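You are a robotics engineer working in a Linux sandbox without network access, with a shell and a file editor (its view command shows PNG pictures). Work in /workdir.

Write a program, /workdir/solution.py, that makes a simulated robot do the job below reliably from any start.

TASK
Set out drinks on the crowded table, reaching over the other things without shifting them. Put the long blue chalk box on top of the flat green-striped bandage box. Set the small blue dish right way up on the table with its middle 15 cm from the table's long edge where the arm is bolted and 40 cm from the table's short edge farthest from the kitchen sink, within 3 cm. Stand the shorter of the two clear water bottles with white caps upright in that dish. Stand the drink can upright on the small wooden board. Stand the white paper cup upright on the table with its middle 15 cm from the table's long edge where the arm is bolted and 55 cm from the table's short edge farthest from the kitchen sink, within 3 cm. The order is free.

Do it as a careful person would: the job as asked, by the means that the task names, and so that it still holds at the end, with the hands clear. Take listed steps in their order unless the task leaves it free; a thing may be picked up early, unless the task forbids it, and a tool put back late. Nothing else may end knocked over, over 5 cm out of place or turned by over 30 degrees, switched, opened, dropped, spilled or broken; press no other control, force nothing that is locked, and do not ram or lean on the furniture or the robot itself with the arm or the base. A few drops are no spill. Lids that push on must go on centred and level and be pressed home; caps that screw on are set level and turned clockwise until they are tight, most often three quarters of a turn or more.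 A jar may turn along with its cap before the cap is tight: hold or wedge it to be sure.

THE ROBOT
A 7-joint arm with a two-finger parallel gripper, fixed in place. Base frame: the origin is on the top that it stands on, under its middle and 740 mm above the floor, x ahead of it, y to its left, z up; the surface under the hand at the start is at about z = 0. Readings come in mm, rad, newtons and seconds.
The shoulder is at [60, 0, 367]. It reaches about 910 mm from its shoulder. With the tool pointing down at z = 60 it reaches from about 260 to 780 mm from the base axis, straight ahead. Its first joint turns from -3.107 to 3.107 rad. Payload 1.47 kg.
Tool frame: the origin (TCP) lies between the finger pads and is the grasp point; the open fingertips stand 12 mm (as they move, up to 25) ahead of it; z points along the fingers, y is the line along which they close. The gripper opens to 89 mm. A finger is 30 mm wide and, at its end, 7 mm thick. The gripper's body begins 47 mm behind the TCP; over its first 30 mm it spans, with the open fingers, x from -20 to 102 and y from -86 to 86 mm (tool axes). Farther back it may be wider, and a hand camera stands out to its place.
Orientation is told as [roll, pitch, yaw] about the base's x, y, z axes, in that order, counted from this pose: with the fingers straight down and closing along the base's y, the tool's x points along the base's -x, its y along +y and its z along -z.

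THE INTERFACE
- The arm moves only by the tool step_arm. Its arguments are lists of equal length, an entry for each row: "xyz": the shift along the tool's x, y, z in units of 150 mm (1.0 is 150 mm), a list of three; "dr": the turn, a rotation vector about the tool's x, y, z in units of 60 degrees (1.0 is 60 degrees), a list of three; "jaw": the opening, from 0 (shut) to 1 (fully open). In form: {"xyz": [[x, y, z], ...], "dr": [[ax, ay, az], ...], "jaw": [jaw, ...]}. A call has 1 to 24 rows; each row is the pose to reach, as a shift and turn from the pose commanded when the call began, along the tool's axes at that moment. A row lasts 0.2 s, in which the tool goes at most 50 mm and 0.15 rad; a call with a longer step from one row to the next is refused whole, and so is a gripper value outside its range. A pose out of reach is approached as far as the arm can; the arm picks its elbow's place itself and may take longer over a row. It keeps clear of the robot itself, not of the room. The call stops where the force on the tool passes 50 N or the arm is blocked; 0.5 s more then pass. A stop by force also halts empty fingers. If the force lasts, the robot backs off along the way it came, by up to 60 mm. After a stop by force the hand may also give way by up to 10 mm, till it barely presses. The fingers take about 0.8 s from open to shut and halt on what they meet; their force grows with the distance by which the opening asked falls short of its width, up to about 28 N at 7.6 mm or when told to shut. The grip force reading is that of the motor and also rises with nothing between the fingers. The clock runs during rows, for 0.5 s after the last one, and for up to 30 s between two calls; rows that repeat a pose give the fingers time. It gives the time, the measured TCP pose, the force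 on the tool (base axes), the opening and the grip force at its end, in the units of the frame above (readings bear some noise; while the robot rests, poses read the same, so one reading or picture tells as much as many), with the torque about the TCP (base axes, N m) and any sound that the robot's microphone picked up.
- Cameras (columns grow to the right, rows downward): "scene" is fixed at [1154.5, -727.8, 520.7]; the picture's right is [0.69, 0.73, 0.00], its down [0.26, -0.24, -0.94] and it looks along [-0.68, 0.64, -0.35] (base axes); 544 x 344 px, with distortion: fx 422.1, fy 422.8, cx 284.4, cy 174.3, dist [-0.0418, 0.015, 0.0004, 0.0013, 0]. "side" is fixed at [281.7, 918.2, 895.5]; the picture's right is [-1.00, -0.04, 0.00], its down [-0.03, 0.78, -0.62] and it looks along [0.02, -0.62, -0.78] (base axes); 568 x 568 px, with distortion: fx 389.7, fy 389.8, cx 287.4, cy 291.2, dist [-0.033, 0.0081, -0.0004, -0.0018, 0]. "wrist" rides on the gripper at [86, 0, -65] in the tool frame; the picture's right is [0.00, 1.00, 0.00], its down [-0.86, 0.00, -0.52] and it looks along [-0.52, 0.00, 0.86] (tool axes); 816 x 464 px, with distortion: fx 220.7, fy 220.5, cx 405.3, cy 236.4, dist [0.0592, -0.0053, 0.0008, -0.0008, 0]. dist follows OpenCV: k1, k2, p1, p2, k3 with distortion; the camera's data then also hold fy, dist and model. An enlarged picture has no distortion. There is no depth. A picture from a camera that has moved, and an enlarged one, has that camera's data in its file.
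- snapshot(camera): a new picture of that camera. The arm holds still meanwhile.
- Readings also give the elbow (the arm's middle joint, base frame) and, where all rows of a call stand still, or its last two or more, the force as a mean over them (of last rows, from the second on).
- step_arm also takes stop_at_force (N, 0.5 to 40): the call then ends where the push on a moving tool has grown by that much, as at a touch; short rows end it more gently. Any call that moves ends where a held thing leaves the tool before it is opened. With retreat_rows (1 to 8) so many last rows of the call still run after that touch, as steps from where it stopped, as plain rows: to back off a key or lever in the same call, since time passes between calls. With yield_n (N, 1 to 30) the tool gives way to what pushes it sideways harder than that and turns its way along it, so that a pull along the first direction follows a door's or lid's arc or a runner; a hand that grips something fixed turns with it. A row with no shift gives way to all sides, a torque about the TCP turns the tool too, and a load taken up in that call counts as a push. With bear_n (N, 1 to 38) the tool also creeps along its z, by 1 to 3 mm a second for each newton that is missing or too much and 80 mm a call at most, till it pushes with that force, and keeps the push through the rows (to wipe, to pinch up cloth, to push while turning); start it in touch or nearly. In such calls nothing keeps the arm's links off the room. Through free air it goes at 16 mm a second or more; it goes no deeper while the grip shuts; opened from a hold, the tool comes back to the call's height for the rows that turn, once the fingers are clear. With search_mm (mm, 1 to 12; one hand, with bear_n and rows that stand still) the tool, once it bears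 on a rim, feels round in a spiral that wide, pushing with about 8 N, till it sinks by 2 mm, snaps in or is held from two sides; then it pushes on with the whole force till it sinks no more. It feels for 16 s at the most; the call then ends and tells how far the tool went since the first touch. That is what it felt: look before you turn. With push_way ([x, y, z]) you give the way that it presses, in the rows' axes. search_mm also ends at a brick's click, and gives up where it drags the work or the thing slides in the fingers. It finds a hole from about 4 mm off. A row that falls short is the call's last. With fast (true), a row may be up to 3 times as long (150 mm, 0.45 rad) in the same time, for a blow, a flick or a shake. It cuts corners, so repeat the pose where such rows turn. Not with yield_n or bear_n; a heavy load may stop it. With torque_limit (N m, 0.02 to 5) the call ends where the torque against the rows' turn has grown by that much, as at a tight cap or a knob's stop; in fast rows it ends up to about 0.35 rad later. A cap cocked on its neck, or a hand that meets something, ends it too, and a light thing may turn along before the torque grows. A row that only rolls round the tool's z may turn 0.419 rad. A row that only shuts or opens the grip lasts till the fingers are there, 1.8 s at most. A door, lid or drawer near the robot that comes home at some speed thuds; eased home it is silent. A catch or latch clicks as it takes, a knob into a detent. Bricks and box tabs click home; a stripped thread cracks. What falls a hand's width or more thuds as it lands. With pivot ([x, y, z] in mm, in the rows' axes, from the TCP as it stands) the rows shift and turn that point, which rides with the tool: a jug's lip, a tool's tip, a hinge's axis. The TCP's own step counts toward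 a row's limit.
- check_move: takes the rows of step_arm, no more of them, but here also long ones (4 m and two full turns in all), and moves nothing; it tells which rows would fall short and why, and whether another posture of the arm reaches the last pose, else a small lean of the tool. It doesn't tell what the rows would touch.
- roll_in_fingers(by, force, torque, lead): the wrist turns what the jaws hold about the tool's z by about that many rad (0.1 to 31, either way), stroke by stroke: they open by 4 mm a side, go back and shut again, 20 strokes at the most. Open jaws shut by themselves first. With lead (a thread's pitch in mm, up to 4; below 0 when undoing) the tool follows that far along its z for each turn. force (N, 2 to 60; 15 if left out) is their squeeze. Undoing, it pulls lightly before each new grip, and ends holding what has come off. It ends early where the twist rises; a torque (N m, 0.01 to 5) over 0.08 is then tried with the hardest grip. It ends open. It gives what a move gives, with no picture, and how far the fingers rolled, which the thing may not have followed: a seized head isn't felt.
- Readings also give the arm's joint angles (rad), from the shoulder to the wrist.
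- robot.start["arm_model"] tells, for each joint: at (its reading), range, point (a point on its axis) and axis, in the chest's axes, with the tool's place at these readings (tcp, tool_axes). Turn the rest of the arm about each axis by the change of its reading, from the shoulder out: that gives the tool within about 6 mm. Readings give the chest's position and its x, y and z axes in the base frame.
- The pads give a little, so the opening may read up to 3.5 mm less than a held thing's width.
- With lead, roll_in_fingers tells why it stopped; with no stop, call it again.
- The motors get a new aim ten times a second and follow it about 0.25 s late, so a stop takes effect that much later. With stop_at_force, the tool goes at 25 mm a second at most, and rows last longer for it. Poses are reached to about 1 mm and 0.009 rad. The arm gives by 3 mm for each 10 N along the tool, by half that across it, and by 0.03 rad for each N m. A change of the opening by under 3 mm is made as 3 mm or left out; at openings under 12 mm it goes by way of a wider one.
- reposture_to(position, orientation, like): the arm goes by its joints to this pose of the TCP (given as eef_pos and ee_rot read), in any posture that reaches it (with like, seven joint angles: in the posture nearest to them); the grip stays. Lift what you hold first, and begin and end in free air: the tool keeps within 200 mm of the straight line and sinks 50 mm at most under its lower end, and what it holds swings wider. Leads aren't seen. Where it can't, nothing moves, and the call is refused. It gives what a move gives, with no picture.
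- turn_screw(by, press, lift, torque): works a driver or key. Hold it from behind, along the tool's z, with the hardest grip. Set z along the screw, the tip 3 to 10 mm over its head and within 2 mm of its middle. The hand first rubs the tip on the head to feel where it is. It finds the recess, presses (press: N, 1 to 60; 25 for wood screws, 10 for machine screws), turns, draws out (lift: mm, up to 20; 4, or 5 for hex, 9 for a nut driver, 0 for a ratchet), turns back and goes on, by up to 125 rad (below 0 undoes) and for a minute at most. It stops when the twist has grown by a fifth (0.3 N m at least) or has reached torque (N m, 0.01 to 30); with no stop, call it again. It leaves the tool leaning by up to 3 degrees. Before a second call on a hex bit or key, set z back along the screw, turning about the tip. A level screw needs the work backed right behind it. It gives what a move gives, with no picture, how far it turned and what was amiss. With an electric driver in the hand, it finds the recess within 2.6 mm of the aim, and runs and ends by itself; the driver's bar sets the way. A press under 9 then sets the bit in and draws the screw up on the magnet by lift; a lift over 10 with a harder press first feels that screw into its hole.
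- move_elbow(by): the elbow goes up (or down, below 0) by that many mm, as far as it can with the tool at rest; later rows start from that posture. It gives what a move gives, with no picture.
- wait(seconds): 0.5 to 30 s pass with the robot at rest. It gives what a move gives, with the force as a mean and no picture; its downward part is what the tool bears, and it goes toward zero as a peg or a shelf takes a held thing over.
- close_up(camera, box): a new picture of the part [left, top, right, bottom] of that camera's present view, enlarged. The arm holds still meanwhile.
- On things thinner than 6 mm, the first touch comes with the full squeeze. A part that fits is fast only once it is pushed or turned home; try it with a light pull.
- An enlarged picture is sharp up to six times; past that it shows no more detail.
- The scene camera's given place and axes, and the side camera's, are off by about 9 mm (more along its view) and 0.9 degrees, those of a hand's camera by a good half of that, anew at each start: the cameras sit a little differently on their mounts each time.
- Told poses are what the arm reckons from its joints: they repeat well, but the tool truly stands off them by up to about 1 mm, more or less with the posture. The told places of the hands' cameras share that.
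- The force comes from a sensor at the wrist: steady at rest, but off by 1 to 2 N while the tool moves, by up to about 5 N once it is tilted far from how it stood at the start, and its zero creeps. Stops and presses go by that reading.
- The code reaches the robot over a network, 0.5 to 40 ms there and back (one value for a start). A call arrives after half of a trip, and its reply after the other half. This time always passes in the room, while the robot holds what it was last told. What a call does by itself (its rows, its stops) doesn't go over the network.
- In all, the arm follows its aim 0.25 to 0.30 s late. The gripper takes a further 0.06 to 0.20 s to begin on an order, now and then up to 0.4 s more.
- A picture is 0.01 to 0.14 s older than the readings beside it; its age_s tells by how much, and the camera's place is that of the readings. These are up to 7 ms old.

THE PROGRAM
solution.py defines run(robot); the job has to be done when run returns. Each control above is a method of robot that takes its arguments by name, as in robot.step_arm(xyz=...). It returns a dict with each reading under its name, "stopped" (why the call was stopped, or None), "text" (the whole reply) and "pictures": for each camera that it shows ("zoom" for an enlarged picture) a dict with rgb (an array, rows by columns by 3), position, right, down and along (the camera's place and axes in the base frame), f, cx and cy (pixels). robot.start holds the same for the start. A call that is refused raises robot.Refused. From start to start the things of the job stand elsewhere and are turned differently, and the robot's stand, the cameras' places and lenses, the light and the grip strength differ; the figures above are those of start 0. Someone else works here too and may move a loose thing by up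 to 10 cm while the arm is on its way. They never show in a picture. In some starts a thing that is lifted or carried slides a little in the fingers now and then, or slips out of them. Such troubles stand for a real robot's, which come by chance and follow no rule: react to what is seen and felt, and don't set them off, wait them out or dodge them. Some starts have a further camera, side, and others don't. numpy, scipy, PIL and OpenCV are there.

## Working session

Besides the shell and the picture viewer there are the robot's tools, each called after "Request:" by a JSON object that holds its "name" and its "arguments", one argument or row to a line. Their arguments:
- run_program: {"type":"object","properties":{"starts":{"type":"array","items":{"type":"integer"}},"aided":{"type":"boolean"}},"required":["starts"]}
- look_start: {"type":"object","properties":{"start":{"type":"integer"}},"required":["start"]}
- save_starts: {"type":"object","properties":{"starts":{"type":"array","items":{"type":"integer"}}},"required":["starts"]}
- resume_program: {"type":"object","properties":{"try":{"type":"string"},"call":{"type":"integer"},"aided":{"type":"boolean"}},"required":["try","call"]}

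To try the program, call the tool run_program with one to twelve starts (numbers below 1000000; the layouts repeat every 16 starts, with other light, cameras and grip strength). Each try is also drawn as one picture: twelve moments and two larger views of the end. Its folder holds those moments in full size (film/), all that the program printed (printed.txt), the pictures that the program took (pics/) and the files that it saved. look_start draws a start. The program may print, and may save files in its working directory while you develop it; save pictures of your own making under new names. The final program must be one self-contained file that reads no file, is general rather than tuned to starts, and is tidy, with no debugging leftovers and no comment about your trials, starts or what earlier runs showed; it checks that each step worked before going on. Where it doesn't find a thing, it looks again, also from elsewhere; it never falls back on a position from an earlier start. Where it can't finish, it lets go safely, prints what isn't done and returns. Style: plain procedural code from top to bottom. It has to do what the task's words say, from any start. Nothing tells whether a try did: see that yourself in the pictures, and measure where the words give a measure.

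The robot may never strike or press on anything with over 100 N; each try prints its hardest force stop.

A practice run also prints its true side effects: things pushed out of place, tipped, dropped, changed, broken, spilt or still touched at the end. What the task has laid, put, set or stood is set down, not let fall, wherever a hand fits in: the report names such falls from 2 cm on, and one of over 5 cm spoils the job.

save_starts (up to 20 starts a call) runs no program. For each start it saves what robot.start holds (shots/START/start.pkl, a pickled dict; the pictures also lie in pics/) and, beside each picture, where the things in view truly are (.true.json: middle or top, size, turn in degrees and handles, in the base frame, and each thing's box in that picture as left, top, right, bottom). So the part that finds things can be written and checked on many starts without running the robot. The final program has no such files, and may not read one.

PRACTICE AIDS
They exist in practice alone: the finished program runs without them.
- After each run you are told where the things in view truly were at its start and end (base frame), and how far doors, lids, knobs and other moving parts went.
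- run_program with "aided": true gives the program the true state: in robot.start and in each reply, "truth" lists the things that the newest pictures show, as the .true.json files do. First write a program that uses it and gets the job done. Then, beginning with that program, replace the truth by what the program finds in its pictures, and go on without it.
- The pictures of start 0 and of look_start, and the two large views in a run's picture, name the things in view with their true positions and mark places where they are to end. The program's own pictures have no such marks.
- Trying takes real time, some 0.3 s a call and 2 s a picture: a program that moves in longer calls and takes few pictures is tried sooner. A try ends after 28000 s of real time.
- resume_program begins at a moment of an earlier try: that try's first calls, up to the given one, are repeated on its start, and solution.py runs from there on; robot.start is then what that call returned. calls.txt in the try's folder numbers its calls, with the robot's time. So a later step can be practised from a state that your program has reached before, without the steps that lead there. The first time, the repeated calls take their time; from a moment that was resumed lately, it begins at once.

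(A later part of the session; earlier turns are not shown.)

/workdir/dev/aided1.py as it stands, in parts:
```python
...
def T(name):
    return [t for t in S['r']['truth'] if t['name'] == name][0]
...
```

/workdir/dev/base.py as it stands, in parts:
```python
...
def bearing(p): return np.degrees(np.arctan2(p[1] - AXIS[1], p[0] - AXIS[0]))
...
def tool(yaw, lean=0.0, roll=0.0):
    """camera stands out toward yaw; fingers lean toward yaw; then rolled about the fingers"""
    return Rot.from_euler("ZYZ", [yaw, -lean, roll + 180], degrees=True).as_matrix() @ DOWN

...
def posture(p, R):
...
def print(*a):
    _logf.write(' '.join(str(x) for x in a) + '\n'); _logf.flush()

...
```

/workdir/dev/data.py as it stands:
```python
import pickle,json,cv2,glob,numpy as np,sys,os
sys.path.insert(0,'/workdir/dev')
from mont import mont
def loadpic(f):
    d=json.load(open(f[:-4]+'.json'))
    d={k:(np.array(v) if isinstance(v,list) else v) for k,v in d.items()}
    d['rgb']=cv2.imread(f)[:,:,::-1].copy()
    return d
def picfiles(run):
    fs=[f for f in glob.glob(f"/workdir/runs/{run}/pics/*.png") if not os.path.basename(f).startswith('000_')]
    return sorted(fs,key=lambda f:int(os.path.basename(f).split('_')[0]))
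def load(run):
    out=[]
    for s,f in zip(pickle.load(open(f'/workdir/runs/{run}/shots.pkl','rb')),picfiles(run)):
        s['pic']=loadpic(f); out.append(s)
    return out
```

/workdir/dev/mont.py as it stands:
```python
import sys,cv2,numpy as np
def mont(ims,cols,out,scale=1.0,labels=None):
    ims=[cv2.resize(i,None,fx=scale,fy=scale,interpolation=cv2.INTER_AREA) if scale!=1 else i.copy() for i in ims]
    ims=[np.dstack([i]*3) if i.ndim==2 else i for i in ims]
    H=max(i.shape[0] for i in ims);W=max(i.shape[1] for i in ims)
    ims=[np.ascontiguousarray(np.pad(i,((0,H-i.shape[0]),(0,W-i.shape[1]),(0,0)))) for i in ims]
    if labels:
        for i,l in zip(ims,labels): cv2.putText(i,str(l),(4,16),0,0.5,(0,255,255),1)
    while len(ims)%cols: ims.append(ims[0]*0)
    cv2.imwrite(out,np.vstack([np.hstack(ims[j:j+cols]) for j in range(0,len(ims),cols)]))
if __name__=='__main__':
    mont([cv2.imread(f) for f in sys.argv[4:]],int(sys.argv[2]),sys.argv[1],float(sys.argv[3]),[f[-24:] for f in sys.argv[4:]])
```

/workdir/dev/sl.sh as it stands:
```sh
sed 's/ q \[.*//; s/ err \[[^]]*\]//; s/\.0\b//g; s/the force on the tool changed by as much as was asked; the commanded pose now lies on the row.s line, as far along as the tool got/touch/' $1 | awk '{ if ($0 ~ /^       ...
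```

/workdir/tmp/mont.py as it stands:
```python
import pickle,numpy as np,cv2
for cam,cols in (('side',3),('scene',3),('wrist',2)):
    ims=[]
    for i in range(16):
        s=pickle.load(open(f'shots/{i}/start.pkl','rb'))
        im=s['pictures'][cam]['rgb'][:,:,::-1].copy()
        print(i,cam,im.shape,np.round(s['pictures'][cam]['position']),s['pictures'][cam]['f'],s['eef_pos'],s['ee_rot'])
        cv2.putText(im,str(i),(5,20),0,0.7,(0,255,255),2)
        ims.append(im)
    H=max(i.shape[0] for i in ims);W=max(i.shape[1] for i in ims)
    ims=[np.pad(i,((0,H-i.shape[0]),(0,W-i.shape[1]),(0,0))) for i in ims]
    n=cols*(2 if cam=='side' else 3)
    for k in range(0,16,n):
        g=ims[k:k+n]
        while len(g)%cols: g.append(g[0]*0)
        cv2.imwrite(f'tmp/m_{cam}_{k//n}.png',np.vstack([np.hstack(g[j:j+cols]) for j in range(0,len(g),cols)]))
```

```bash
cd /workdir; for s in 10 9 2 1 8 5; do echo "== $s"; sh dev/sl.sh runs/009_start$s/log.txt | grep -v like | grep -E '\||!!|[A-Z]{4}' | grep -v -E 'touch \[| start | open | carried | touch | shut ' | sed 's/ F \[[^]]*\]//; s/; the commanded.*//'; done
```

```text
== 10
  53 lift     tcp [460.4 -226 124] w 26 ff 27.6 | box ([468 -226 111] -2 17 [78 144])
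  58.1 low      tcp [713.4 -214.6 107.7] w 26 ff 28.1 | box ([717 -215 93] -12 1 [74 112])
  87.8 lift     tcp [513.9 -198 168.5] w 6.4 ff 27.1 | dish ([559 -217 147] 1 0 [134 161])
  92.2 low      tcp [352.2 -25 67] w 6.4 ff 27.5 | dish ([401 -30 46] 23 1 [32 60])
   !! REFUSED it found no way there; nothing moved
   !! stopped stopped in row 7: the held thing left the tool
 118.9 lift     tcp [159.8 -159.6 181.1] w 0 ff 14.2 | can ([160 -160 53] 69 0 [0 106])
LOST
   !! REFUSED it found no way there; nothing moved
   !! REFUSED it found no way there; nothing moved
 138.2 lift     tcp [160.8 -159.5 186.2] w 52.8 ff 27.5 | can ([161 -160 153] 69 0 [100 206])
 144.2 low      tcp [498.1 -221.8 133.2] w 52.8 ff 27.4 | can ([498 -222 100] 100 0 [47 153])
 173.1 lift     tcp [443.3 -626.2 203] w 68.4 ff 5.1 | cup ([443 -627 177] -27 0 [143 212])
 179.8 low      tcp [250.6 -30.1 92.4] w 68.4 ff 4.6 | cup ([251 -30 67] -132 1 [32 103])
   !! stopped stopped in row 10: the held thing left the tool
 206.9 lift     tcp [773.1 -310.9 254.9] w 6.4 ff 2.1 | bottle ([840 -225 -19] -31 149 [-87 49])
LOST
TIPPED bottle
 212.3 look     tcp [693.4 -294.8 250.4] w 88.8 ff 0 | bottle ([767 -247 -716] 130 90 [-747 -685])
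== 9
  55.5 lift     tcp [225.9 460.2 124.1] w 26 ff 22.4 | box ([227 468 109] 88 17 [75 142]) | dish ([218 558 24] 90 0 [11 37])
  60.5 low      tcp [214.9 714.2 108.3] w 26 ff 21.5 | box ([216 718 88] 78 2 [68 109])
  90.1 lift     tcp [205.1 511.9 168.7] w 7.2 ff 22 | dish ([219 559 148] 90 2 [133 163])
  95.5 low      tcp [34.3 352.5 67.6] w 6.8 ff 22.4 | dish ([31 401 46] 110 2 [31 61])
 119.2 over     tcp [241.6 180.7 170.2] w 84.8 ff 0.1 | can ([267 250 27] -19 90 [-11 64])
MOVED
TIPPED can
 154 lift     tcp [625.8 442.7 202.4] w 67.6 ff 3.4 | cup ([626 442 177] 62 0 [143 212])
 160.9 low      tcp [30 250.2 91.8] w 67.6 ff 4.4 | cup ([28 248 68] -31 9 [26 109])
 165.9 back     tcp [30 250 146.3] w 88.8 ff 0.1 | cup ([25 246 39] -25 10 [-3 81])
 188.6 lift     tcp [310.1 771.2 265.4] w 30 ff 21.6 | bottle ([312 776 202] 40 1 [138 265])
 194.2 low      tcp [31.1 396.5 164.7] w 30 ff 21.7 | bottle ([31 402 100] 65 0 [37 163])
== 2
  57.4 lift     tcp [519.6 200.9 124.5] w 25.9 ff 24.3 | box ([527 206 114] 43 15 [81 146]) | dish ([584 276 24] 46 0 [11 37])
  62.6 low      tcp [692.6 387.9 108.7] w 25.9 ff 23.8 | box ([698 390 96] 33 0 [77 114])
  91.8 lift     tcp [540.5 253.6 168.8] w 7.2 ff 23.6 | dish ([584 275 147] 44 3 [131 163])
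  97.2 low      tcp [307.3 262.1 67.6] w 7.2 ff 24.4 | dish ([341 297 46] 63 3 [29 62])
 126.8 lift     tcp [375.7 197.2 185.7] w 52.8 ff 23.8 | can ([376 197 153] 137 0 [100 207])
 131 low      tcp [545.3 230.2 132.4] w 52.8 ff 23.5 | can ([546 230 100] 131 0 [47 153])
 162.7 lift     tcp [790.6 -93.6 201.8] w 68.4 ff 4.9 | cup ([791 -95 177] 16 0 [142 212])
 169.5 low      tcp [233.5 191.2 91.9] w 68.4 ff 4.2 | cup ([233 190 67] -79 0 [32 102])
 198 lift     tcp [800.5 360.7 265.7] w 30 ff 23.6 | bottle ([806 362 202] -5 1 [139 266])
 204.1 low      tcp [338 293.3 164.6] w 30 ff 23.6 | bottle ([342 297 101] 15 0 [38 164])
== 1
  58.4 lift     tcp [484.8 165.7 123.8] w 26.1 ff 27.9 | box ([492 172 86] 44 15 [53 118]) | dish ([550 241 24] 45 0 [11 37])
  63.6 low      tcp [657 352 107.3] w 26.1 ff 27.8 | box ([656 352 68] 34 2 [49 87])
  92.3 lift     tcp [506.5 219.2 168.2] w 7.2 ff 27.7 | dish ([550 240 146] 43 4 [129 163])
  98.3 low      tcp [271.5 226.6 67.8] w 7.2 ff 27.9 | dish ([305 261 45] 64 4 [28 62])
 127.1 lift     tcp [306.5 109.1 186.5] w 52.8 ff 27.9 | can ([306 109 153] -79 0 [100 206])
 131.3 low      tcp [509 194.9 133.2] w 52.5 ff 26.9 | can ([510 195 94] -76 1 [41 148])
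 160.4 lift     tcp [756 -130.5 202.4] w 67.5 ff 5.8 | cup ([756 -131 177] 17 0 [142 212])
 167.3 low      tcp [198 155.1 91.9] w 67.5 ff 5.3 | cup ([197 154 67] -74 0 [32 102])
 197.8 lift     tcp [766 326.5 266.1] w 30 ff 28.3 | bottle ([769 328 202] -5 0 [139 265])
 203.5 low      tcp [303.2 258.9 166.2] w 30 ff 27.8 | bottle ([306 261 102] 17 0 [39 165])
== 8
  54.3 lift     tcp [460.9 -225.8 124] w 25.9 ff 27.6 | box ([469 -226 113] -2 15 [81 145])
  59.6 low      tcp [713 -215.2 108.2] w 25.9 ff 28.2 | box ([717 -216 95] -12 0 [77 114])
  88.2 lift     tcp [513.5 -199.1 168.6] w 7 ff 28.2 | dish ([558 -218 147] 0 3 [131 162])
  92.7 low      tcp [351.8 -26.2 67.3] w 7 ff 27.8 | dish ([400 -30 45] 19 3 [29 61])
 121.3 lift     tcp [215.6 -174.7 186.2] w 52.8 ff 27 | can ([216 -175 153] 90 0 [100 206])
   !! REFUSED it found no way there; nothing moved
LOST
TIPPED can
   !! REFUSED it found no way there; nothing moved
 125.6 look     tcp [215.7 -175 240.1] w 89 ff 0.1 | can ([146 -207 27] 114 90 [-10 63])
   !! REFUSED it found no way there; nothing moved
 151.4 lift     tcp [442.9 -625.8 201.3] w 67.5 ff 6.1 | cup ([443 -626 176] -27 0 [141 211])
   !! REFUSED it found no way there; nothing moved
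LOST
 159.7 look     tcp [349 -617.1 249.5] w 89 ff 0.1 | cup ([437 -627 80] -29 0 [45 115])
 179.3 lift     tcp [436.8 -626.5 202] w 67.8 ff 5.7 | cup ([437 -627 176] -29 0 [141 211])
   !! REFUSED it found no way there; nothing moved
LOST
 187.4 look     tcp [336.7 -616.5 249] w 88.3 ff 0.1 | cup ([424 -628 80] -31 0 [45 115])
 208 lift     tcp [423.6 -627.9 201.8] w 67.8 ff 4.3 | cup ([424 -628 177] -31 0 [142 212])
 216.5 low      tcp [250.2 -29.2 92] w 67.8 ff 5.1 | cup ([250 -29 67] -133 0 [32 102])
 247.7 lift     tcp [773.1 -310.7 265.5] w 29.4 ff 28.5 | bottle ([776 -311 196] -50 0 [133 259])
 253.4 low      tcp [396.9 -30 165.3] w 29.4 ff 27.6 | bottle ([400 -30 96] -32 1 [33 159])
== 5
  55.6 lift     tcp [519.1 201.2 124.2] w 26 ff 27.9 | box ([526 207 114] 43 16 [81 146])
  60.8 low      tcp [691.3 387.5 107.1] w 26 ff 28 | box ([696 390 94] 33 0 [76 113])
  91.6 lift     tcp [541.6 253.8 168.7] w 7.2 ff 27.5 | dish ([585 276 146] 46 4 [129 163])
  96 low      tcp [307.6 262.8 67.2] w 7.2 ff 27.5 | dish ([341 298 45] 66 4 [28 62])
 125.2 lift     tcp [337.6 61.1 186.1] w 52.8 ff 27.9 | can ([337 61 154] -171 0 [100 207])
 129.6 low      tcp [545.6 230.3 132.4] w 52.8 ff 28.2 | can ([545 230 100] -158 0 [47 153])
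 161.2 lift     tcp [790.7 -93.7 202.2] w 68 ff 4.3 | cup ([792 -94 178] 17 0 [144 213])
   !! REFUSED it found no way there; nothing moved
LOST
 169.4 look     tcp [721.1 -167 250.5] w 88.4 ff 0 | cup ([784 -105 80] 15 0 [45 115])
 187.4 lift     tcp [783.6 -105 202.4] w 67.2 ff 4.9 | cup ([785 -106 177] 14 0 [142 212])
   !! REFUSED it found no way there; nothing moved
LOST
 195.6 look     tcp [710.8 -179.6 250.7] w 88.8 ff 0.1 | cup ([775 -120 80] 14 0 [45 115])
 213.5 lift     tcp [774.4 -120.4 201.8] w 67.2 ff 5 | cup ([775 -121 177] 13 0 [142 212])
   !! REFUSED it found no way there; nothing moved
LOST
 221.7 look     tcp [734.7 250.7 250.1] w 88.8 ff 0.1 | cup ([766 -134 80] 11 0 [45 115])
 239.7 lift     tcp [800.4 361.2 265.8] w 30 ff 27.6 | bottle ([805 363 202] -5 0 [138 265])
 245.4 low      tcp [337.8 296.7 165.2] w 30 ff 28.1 | bottle ([342 300 101] 16 0 [38 164])
```

```bash
cd /workdir; awk '/ 10[0-9]\.[0-9] up/,/TIPPED/' runs/009_start9/log.txt | cut -c1-200 | sed 's/err.* F/F/' | head -16; awk '/ 160.9 low/,/ up /' runs/009_start9/log.txt | sed 's/ q .*//'| cut -c1-150; python3 - <<'E'
import sys; sys.path.insert(0,'dev')
from data import *
S=load('009_start9')
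a=[s for s in S if s['tag'].startswith('drink')][:4]+[s for s in S if s['tag']=='paper cup/low']+[S[-3]]
mont([s['pic']['rgb'][:,:,::-1] for s in a],3,'tmp/a.png',0.6,[s['tag'] for s in a])
E
```

```text
 106.2 up       tcp [33.8, 353.1, 220.0] F [0.0, 0.0, 0.1] q [1.65, -0.39, -0.0, 2.88, -0.0, 0.33, -1.57]
   like [ 0.51 -0.67  0.    2.85 -0.    0.96 -0.  ] 0.0 got [ 0.5  -0.67  0.01  2.85  0.01  0.96 -0.  ]
 108.8 look     tcp [286.4, 127.6, 250.3] F [-0.4, -0.1, 0.4] q [0.5, -0.67, 0.01, 2.85, 0.01, 0.96, -0.0]
   like [ 1.05 -0.67  0.    2.85 -0.    0.96 -0.  ] 0.0 got [ 1.03 -0.67  0.02  2.85  0.01  0.96 -0.02]
 111.2 look     tcp [188.8, 225.5, 249.9] F [0.3, -0.6, 0.1] q [1.03, -0.67, 0.02, 2.85, 0.01, 0.96, -0.02]
   like [ 0.78 -0.67  0.    2.85 -0.    0.96 -0.  ] 0.0 got [ 0.78 -0.67 -0.    2.85  0.    0.96 -0.01]
 113.4 look     tcp [244.8, 183.0, 249.9] F [-0.3, -0.1, 0.3] q [0.78, -0.67, -0.0, 2.85, 0.0, 0.96, -0.01]
   like [-1.09  1.75  1.78  2.84 -1.42  1.8   0.97] 0.0 got [-1.1   1.68  1.79  2.85 -1.4   1.74  0.96]
 119.2 over     tcp [241.6, 180.7, 170.2] F [-0.3, -0.2, 0.2] q [-1.1, 1.68, 1.79, 2.85, -1.4, 1.74, 0.96]
              drink can ([267.0, 250.0, 27.0], -19.0, 90, [-11.0, 64.0])
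 120.0 pre      tcp [241.8, 180.9, 155.8] F [-0.4, 0.2, 0.3] q [-1.12, 1.67, 1.72, 2.86, -1.45, 1.71, 0.96]
MOVED
TIPPED drink can
 160.9 low      tcp [30.0, 250.2, 91.8] err [-0.   0.2 -0.2] w 67.6 ff 4.4 F [-0.3, 0.8, -0.4]
              paper cup ([28.0, 248.0, 68.0], -31.0, 9, [26.0, 109.0])
   !! stopped stopped in row 4: the force on the tool changed by as much as was asked; the commanded pose now lies on the row's line, as far along as 
 163.2 touch    tcp [30.0, 250.2, 85.7] err [0. 0. 0.] w 67.6 ff 3.8 F [-0.1, 0.7, -0.3]
              paper cup ([27.0, 247.0, 62.0], -32.0, 11, [20.0, 104.0])
 164.6 open     tcp [30.0, 250.2, 85.7] err [0. 0. 0.] w 88.8 ff 0.0 F [-0.3, -0.2, 0.0]
              paper cup ([24.0, 246.0, 39.0], -25.0, 10, [-4.0, 82.0])
 165.9 back     tcp [30.0, 250.0, 146.3] err [ 0.  -0.2  0.6] w 88.8 ff 0.1 F [0.3, -0.1, 0.0]
              paper cup ([25.0, 246.0, 39.0], -25.0, 10, [-3.0, 81.0])
   like [ 1.69 -0.32 -0.    2.67  0.    1.11  0.  ] 0.0 got [ 1.65 -0.33  0.04  2.67  0.01  1.11 -0.01]
 167.8 up       tcp [30.4, 250.2, 219.5] err [ 0.4  0.  -0.5] w 88.8 ff 0.0 F [-0.3, -0.1, 0.6]
```

View /workdir/tmp/a.png

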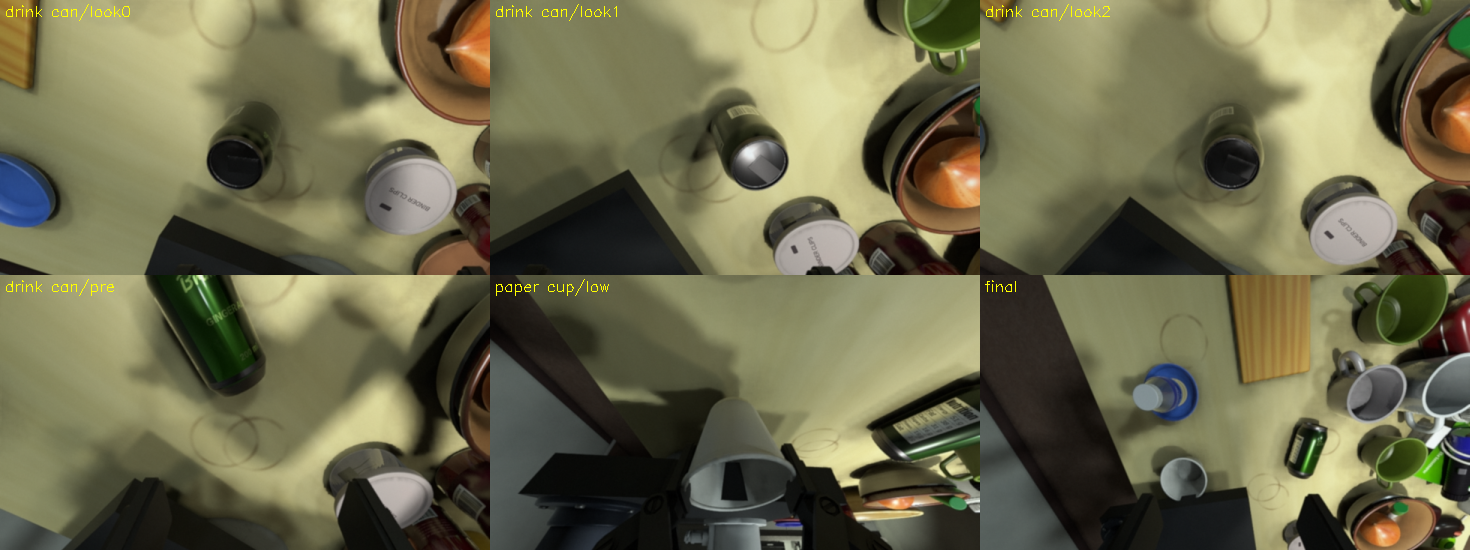

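```bash
cd /workdir; cat > tmp/t.py <<'E'
import os; os.chdir('/workdir/tmp')
exec(open('../dev/base.py').read())
import builtins; print=builtins.print
for st,poses in ((8,[((498,-222,186),-12),((216,-175,186),-12)]),(5,[((233,191,202),-18)]),(2,[((233,191,202),-18)]),(10,[((167,-173,170),-12)])):
    s=pickle.load(open(f'../shots/{st}/start.pkl','rb'))
    S['model']=s['arm_model'];S['chest']=np.array(s['chest position'])
    for p,l in poses:
        p=np.array(p,float);print(st,np.round(posture(p,tool(bearing(p),l))[0],2))
    m=S['model'];R,t=np.eye(3),np.zeros(3);pts=[]
    for a,q,c in zip(np.array(m['axis']),m['at'],np.array(m['point'])):
        pts.append(np.r_[t+R@c,R@a]);T=Rot.from_rotvec(-a*q).as_matrix();t=t+R@(c-T@c);R=R@T
print(np.round(pts,2),t+R@m['tcp'],np.round(R@np.array(m['tool_axes']).T,3))
E
python3 tmp/t.py; grep -B3 REFUSED runs/009_start8/log.txt | cut -c1-70,130-220 | head -20
```

```text
8 [-0.47  0.4  -0.    1.91 -0.    1.04 -0.  ]
8 [ 0.95  1.53 -1.84  2.73  1.14  1.76 -0.97]
5 [ 2.54  1.23 -1.82  2.58  0.94  1.61 -0.86]
2 [ 0.84 -0.26 -0.    2.67  0.    1.04  0.  ]
10 [-1.02 -0.49  0.    2.97 -0.    0.87 -0.  ]
[[ 6.0000e+01  0.0000e+00  0.0000e+00  0.0000e+00  0.0000e+00  1.0000e+00]
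 [ 6.0000e+01  0.0000e+00  0.0000e+00  0.0000e+00  1.0000e+00  0.0000e+00]
 [ 6.0000e+01  2.0000e-02  2.9301e+02  0.0000e+00  0.0000e+00  1.0000e+00]
 [ 1.1251e+02  5.0000e-02  2.9306e+02  0.0000e+00  1.0000e+00  0.0000e+00]
 [ 3.5060e+01 -6.0000e-02  6.3560e+02  0.0000e+00 -0.0000e+00  1.0000e+00]
 [ 3.5060e+01 -6.0000e-02  6.3560e+02  0.0000e+00  1.0000e+00  0.0000e+00]
 [-4.0940e+01  0.0000e+00  7.3262e+02  0.0000e+00 -0.0000e+00  1.0000e+00]] [-4.09351503e+01  4.30539464e-02  8.82421938e+02] [[-1. -0.  0.]
 [ 0. -1. -0.]
 [ 0. -0.  1.]]
 119.3 shut     tcp [215.6, -174.5, 85.9] err [-0.4  0.5 -0.1] w 52.8 01, 0.44, -0.01]
 121.3 lift     tcp [215.6, -174.7, 186.2] err [-0.4  0.3  0.2] w 52.80.01, 0.9, -0.01]
              drink can ([216.0, -175.0, 153.0], 90.0, 0, [100.0, 206.
   !! REFUSED it found no way there; nothing moved
--
LOST
   like [-0.84 -0.55  0.    2.77 -0.    1.12 -0.  ] 0.0 got [-0.85 -0.
TIPPED drink can
   !! REFUSED it found no way there; nothing moved
--
              drink can ([146.0, -207.0, 27.0], 114.0, 90, [-10.0, 63.
   like [-0.91 -0.67  0.    2.85 -0.    0.96 -0.  ] 0.0 got [-0.89 -0.
 127.6 look     tcp [220.2, -204.6, 249.6] err [ 0.2  0.3 -0.4] w 89.00.01, 0.96, 0.01]
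   !! REFUSED it found no way there; nothing moved
--
 151.4 lift     tcp [442.9, -625.8, 201.3] err [-0.1  0.2 -0.7] w 67.5.15, 0.8, -2.48]
              paper cup ([443.0, -626.0, 176.0], -27.0, 0, [141.0, 211
   like [-1.02  0.86  0.    1.22  0.    0.79 -2.64] 0.0 got [-1.04  0.
   !! REFUSED it found no way there; nothing moved
--
```

```bash
cd /workdir && ls && ls dev && cat dev/base.py && cat dev/aided1.py
```

```text
dev
pics
runs
shots
solution.py
start0
tmp
aided1.py
base.py
cal0.py
data.py
mont.py
sl.sh
import pickle, time
import numpy as np
import cv2
from scipy.spatial.transform import Rotation as Rot, Slerp

DOWN = np.diag([-1.0, 1.0, -1.0])
AXIS = np.array([60.0, 0.0, 0.0])
UP = np.array([0.0, 0.0, 1.0])
S = {}

def rz(deg): return Rot.from_euler("z", deg, degrees=True).as_matrix()
def heading(deg): return rz(deg)[:, 0]
def bearing(p): return np.degrees(np.arctan2(p[1] - AXIS[1], p[0] - AXIS[0]))
def radius(p): return np.hypot(p[0] - AXIS[0], p[1] - AXIS[1])
def polar(r, b, z): return AXIS + r * heading(b) + z * UP

def pose_of(r):
    return np.array(r["eef_pos"], float), Rot.from_euler("xyz", r["ee_rot"]).as_matrix() @ DOWN

def tool(yaw, lean=0.0, roll=0.0):
    """camera stands out toward yaw; fingers lean toward yaw; then rolled about the fingers"""
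    return Rot.from_euler("ZYZ", [yaw, -lean, roll + 180], degrees=True).as_matrix() @ DOWN

def follow(robot, poses, **kw):
    for k in range(0, len(poses), 24):
        p0, R0 = S['cmd']
        part = poses[k:k + 24]
        xyz = [(R0.T @ (p - p0) / 150).tolist() for p, R in part]
        dr = [(Rot.from_matrix(R0.T @ R).as_rotvec() / np.radians(60)).tolist() for p, R in part]
        S['r'] = r = robot.step_arm(xyz=xyz, dr=dr, jaw=[S['jaw']] * len(part), **kw)
        S['cmd'] = part[-1]
        p, R = pose_of(r)
        err = np.linalg.norm(p - part[-1][0])
        if r['stopped'] or err > 4:
            print('   !! stopped', r['stopped'], 'err', np.round(p - part[-1][0], 1), r['contact_force'], r['joint angles'])
            S['cmd'] = (p, R)
            return False
    return True

def line(robot, p, R=None, step=30.0, **kw):
    p0, R0 = S['cmd']
    R = R0 if R is None else R
    w = Rot.from_matrix(R @ R0.T).as_rotvec()
    n = int(max(1, np.ceil(np.linalg.norm(p - p0) / step), np.ceil(np.linalg.norm(w) / 0.12)))
    return follow(robot, [(p0 + t * (p - p0), Rot.from_rotvec(t * w).as_matrix() @ R0) for t in np.arange(1, n + 1) / n], **kw)

def arm_coords(p, R):
    b = bearing(p)
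    pitch, side, roll = Rot.from_matrix(rz(-b) @ R @ DOWN @ rz(180)).as_euler("YXZ", degrees=True)
    return np.array([radius(p), b, p[2], -pitch, side, roll])

def arm_pose(r, b, z, pitch=31.0, side=0.0, roll=0.0):
    return polar(r, b, z), rz(b) @ Rot.from_euler("YXZ", [-pitch, side, roll + 180], degrees=True).as_matrix() @ DOWN

def swing(robot, p, R, step=42.0):
    a, b = arm_coords(*S['cmd']), arm_coords(p, R)
    fine = [arm_pose(*(a + t * (b - a))) for t in np.linspace(0, 1, 21)]
    most = max(max(np.linalg.norm(q[0] - o[0]) / step, Rot.from_matrix(q[1] @ o[1].T).magnitude() / 0.14) for o, q in zip(fine, fine[1:]))
    n = max(1, int(np.ceil(20 * most)))
    return follow(robot, [arm_pose(*(a + t * (b - a))) for t in np.arange(1, n + 1) / n] + [(p, R)])

def jaws(robot, mm, n=1):
    S['jaw'] = float(np.clip(mm / 89.0, 0, 1))
    follow(robot, [S['cmd']] * n)
    return S['r']['gripper_width']

def forward(q):
    m = S['model']
    R, t = np.eye(3), np.zeros(3)
    turns = Rot.from_rotvec(np.array(m['axis']) * (q - np.array(m['at']))[:, None]).as_matrix()
    for T, c in zip(turns, np.array(m['point'])):
        t = t + R @ (c - T @ c)
        R = R @ T
    return S['chest'] + t + R @ np.array(m['tcp']), R @ np.array(m['tool_axes']).T

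def posture(p, R):
    from scipy.optimize import least_squares
    lo, hi = np.array(S['model']['range']).T
    b = bearing(p)
    x = rz(-b) @ R[:, 0]
    q0 = np.clip([np.radians(b), 0.3, 0, 1.8, 0, 0.8, -np.arctan2(x[1], x[0])], lo + 0.1, hi - 0.1)
    def miss(q):
        p1, R1 = forward(q)
        return np.r_[p1 - p, 300 * Rot.from_matrix(R1 @ R.T).as_rotvec(), 2 * q[2], 0.5 * q[4]]
    fit = least_squares(miss, q0, bounds=(lo + 0.03, hi - 0.03), max_nfev=60)
    return fit.x, np.linalg.norm(fit.fun[:6])

def home(robot, p, R):
    q, e = posture(p, R)
    S['r'] = r = robot.reposture_to(position=list(map(float, p)), orientation=Rot.from_matrix(R @ DOWN.T).as_euler('xyz').tolist(), like=q.tolist())
    print('   like', np.round(q, 2), round(e, 1), 'got', np.round(r['joint angles'], 2))
    S['cmd'] = (np.array(p, float), R)
    return r

def begin(robot):
    S['r'] = robot.start; S['jaw'] = 1.0; S['cmd'] = pose_of(robot.start)
    S['model'] = robot.start['arm_model']; S['chest'] = np.array(robot.start['chest position'])

_logf = open('log.txt', 'w')
def print(*a):
    _logf.write(' '.join(str(x) for x in a) + '\n'); _logf.flush()

class Counted:
    def __init__(s, robot): s.robot = robot; s.n = 0; s.start = robot.start; s.Refused = robot.Refused
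    def __getattr__(s, name):
        def call(**kw):
            s.n += 1
            return getattr(s.robot, name)(**kw)
        return call
SHOTS = []
def shot(robot, tag, box=None):
    r = robot.snapshot(camera='wrist') if box is None else robot.close_up(camera='wrist', box=box)
    SHOTS.append(dict(tag=tag, n=robot.n, pose=pose_of(S['r']), width=S['r']['gripper_width'], truth=r.get('truth')))
    pickle.dump(SHOTS, open('shots.pkl', 'wb'))

def swing(robot, p, R):
    try:
        r = home(robot, p, R)
    except robot.Refused as e:
        print('   !! REFUSED', e); return False
    if r['stopped']:
        print('   !! stopped', r['stopped']); S['cmd'] = pose_of(r); return False
    return True

CAM = np.array([86.0, 0, -65]); CAMA = np.array([[0, 1, 0], [-.856, 0, -.517], [-.517, 0, .856]]).T
def zoom(robot, tag, c, half):
    p, R = S['cmd']
    q = (c - p - R @ CAM) @ (R @ CAMA)
    uv = q[:2] / q[2] * 220.7 + [405, 236]; h = min(half / q[2] * 220.7, 230)
    robot.wait(seconds=0.5)
    shot(robot, tag, [int(max(0, uv[0] - h)), int(max(0, uv[1] - h)), int(min(816, uv[0] + h)), int(min(464, uv[1] + h))])
FULL = [0, 0, 816, 464]

NAMES = ['blue chalk box','bandage box','blue dish','small water bottle','drink can','small wooden board','paper cup']
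def T(name):
    return [t for t in S['r']['truth'] if t['name'] == name][0]
def C(name): return np.array(T(name)['centre'], float)
LAST = {}
def log(tag):
    r = S['r']
    print(f"{r['clock']:6.1f} {tag:8s} tcp {r['eef_pos']} err {np.round(np.array(r['eef_pos'])-S['cmd'][0],1)} w {r['gripper_width']} ff {r['finger_force']} F {r['contact_force']} q {np.round(r['joint angles'],2).tolist()}")
    for t in r['truth']:
        if t['name'] in NAMES:
            v = (t['centre'], t['yaw'], t['tilt'], t['foot_top_z'])
            if LAST.get(t['name']) != v: print('             ', t['name'], v)
            LAST[t['name']] = v


def planar(p, R):
    c = arm_coords(p, R); c[4] = 0
    return arm_pose(*c)

def move(robot, name, grasp, open_mm, shut_mm, goal, carry):
    for attempt in range(3):
        c = C(name); top = T(name)['foot_top_z'][1]
        if T(name)['tilt'] > 30: print('TIPPED', name); 
        for k, (db, dr) in enumerate(((-70, 20), (70, 20), (0, -80))):
            r = np.clip(radius(c) - 70 + dr, 260, 720)
            swing(robot, *arm_pose(r, bearing(c) + np.degrees(db / r), 250, np.interp(r, [260, 340, 650, 720], [0, 15, 15, 22]))); log('look')
            zoom(robot, f'{name}/look{k}', c, 130)
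        if T(name)['tilt'] > 30: return
        p, R = grasp(); c = C(name)
        o = np.array([*(p - 70 * R[:, 2])[:2], max(170, p[2]+80)])
        swing(robot, *planar(o, R)); jaws(robot, open_mm); log('over')
        line(robot, p - 70 * R[:, 2]); log('pre')
        line(robot, p - 60 * R[:, 2], R)
        zoom(robot, f'{name}/pre', c, 110)
        if np.linalg.norm(C(name) - c) > 3: print('MOVED'); line(robot, o); continue
        line(robot, p, R, step=15); log('at')
        if np.linalg.norm(C(name) - c) > 5: print('MOVED'); line(robot, o); continue
        q, Q = goal(p, R)
        jaws(robot, shut_mm, 2); log('shut')
        ok = line(robot, p + carry * UP, step=15); log('lift')
        if ok:
            pass
            ok = swing(robot, *planar(*S['cmd'])) and swing(robot, *planar(np.array([q[0], q[1], max(p[2] + carry, q[2]+50)]), Q)); log('carried')
        if ok:
            ok = line(robot, q + 50 * UP, step=25) and line(robot, q + 35 * UP, Q, step=20); log('low')
        if not ok:
            print('LOST'); jaws(robot, open_mm); line(robot, np.array([*S['cmd'][0][:2], 240])); swing(robot, *planar(*S['cmd'])); jaws(robot, 89); continue
        robot.wait(seconds=0.5); shot(robot, f'{name}/low', FULL)
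        line(robot, q - 6 * UP, step=3.0, stop_at_force=2); log('touch')
        jaws(robot, open_mm, 2); log('open')
        line(robot, S['cmd'][0] + 60 * UP, step=15); log('back')
        swing(robot, *planar(np.array([*S['cmd'][0][:2], 220]), Q)); jaws(robot, 89); log('up')
        return

def run(robot):
    begin(robot); robot = Counted(robot)
    log('start')
    st = T('bare table strip'); a = st['yaw']; u, w = heading(a), heading(a + 90)
    corner = np.array(st['top']) + 630 * u + 120 * w
    bs = (-15, 30, 75) if bearing(S['cmd'][0]) < 30 else (75, 30, -15)
    for b in bs:
        home(robot, *arm_pose(420, b, 420, 31)); robot.wait(seconds=0.5); shot(robot, 'table', FULL)
    for r, b, z, pitch, roll in ((340, -5, 330, 15, 40), (320, -50, 330, 10, 0), (420, -78, 340, 25, -60), (600, -58, 340, 20, 0), (560, -42, 340, 0, 130), (690, -28, 330, 25, 0), (620, -10, 330, 20, 70), (450, -28, 340, 35, 0)):
        home(robot, *arm_pose(r, a + b, z, pitch, 0, roll)); robot.wait(seconds=0.5); shot(robot, 'survey', [82, 0, 734, 367]); log('survey')

    def to(name, c1, turn):
        return lambda p, R: (c1() + turn(R) @ R.T @ (p - C(name)), turn(R))
    n = 'blue chalk box'
    def chalk():
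        R = tool(T(n)['yaw'], 20 + T(n)['tilt'])
        return C(n) - 14 * R[:, 2], R
    move(robot, n, chalk, 55, 0, to(n, lambda: C('bandage box') + 28.5 * UP, lambda R: tool(T('bandage box')['yaw'], 20)), 70)
    n = 'blue dish'
    g = corner - 400 * u - 150 * w + 13 * UP
    def dish():
        b = bearing(C(n))
        R = tool(b, 18, 90)
        return C(n) + 13 * UP - 46 * heading(b) - 7 * R[:, 2], R
    move(robot, n, dish, 30, 0, to(n, lambda: g, lambda R: tool(bearing(g), 18, 90)), 125)
    n = 'drink can'
    lean = 0 if radius(C(n)) > 250 else -12
    move(robot, n, lambda: (C(n) + 33 * UP, tool(bearing(C(n)), lean)), 85, 0, to(n, lambda: C('small wooden board') + 58.5 * UP, lambda R: tool(bearing(C('small wooden board')), lean)), 100)
    n = 'paper cup'
    h = corner - 550 * u - 150 * w + 35 * UP
    move(robot, n, lambda: (C(n) + 22 * UP, tool(bearing(C(n)) + 150, -18)), 89, 66, to(n, lambda: h, lambda R: tool(bearing(h), -18)), 100)
    n = 'small water bottle'
    lean = 25 if radius(C(n)) < 795 else 36
    def bottle():
        R = tool(bearing(C(n)), lean)
        return C(n) + 56 * UP - 8 * R[:, 2], R
    move(robot, n, bottle, 60, 0, to(n, lambda: C('blue dish') + 54 * UP, lambda R: tool(bearing(C('blue dish')), lean)), 140)
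    for r, b, z, pitch in ((330, -10, 270, 10), (480, -25, 270, 31), (680, -20, 290, 31)):
        home(robot, *arm_pose(r, a + b, z, pitch)); robot.wait(seconds=0.5); shot(robot, 'final', [82, 0, 734, 367])
    log('end')
```

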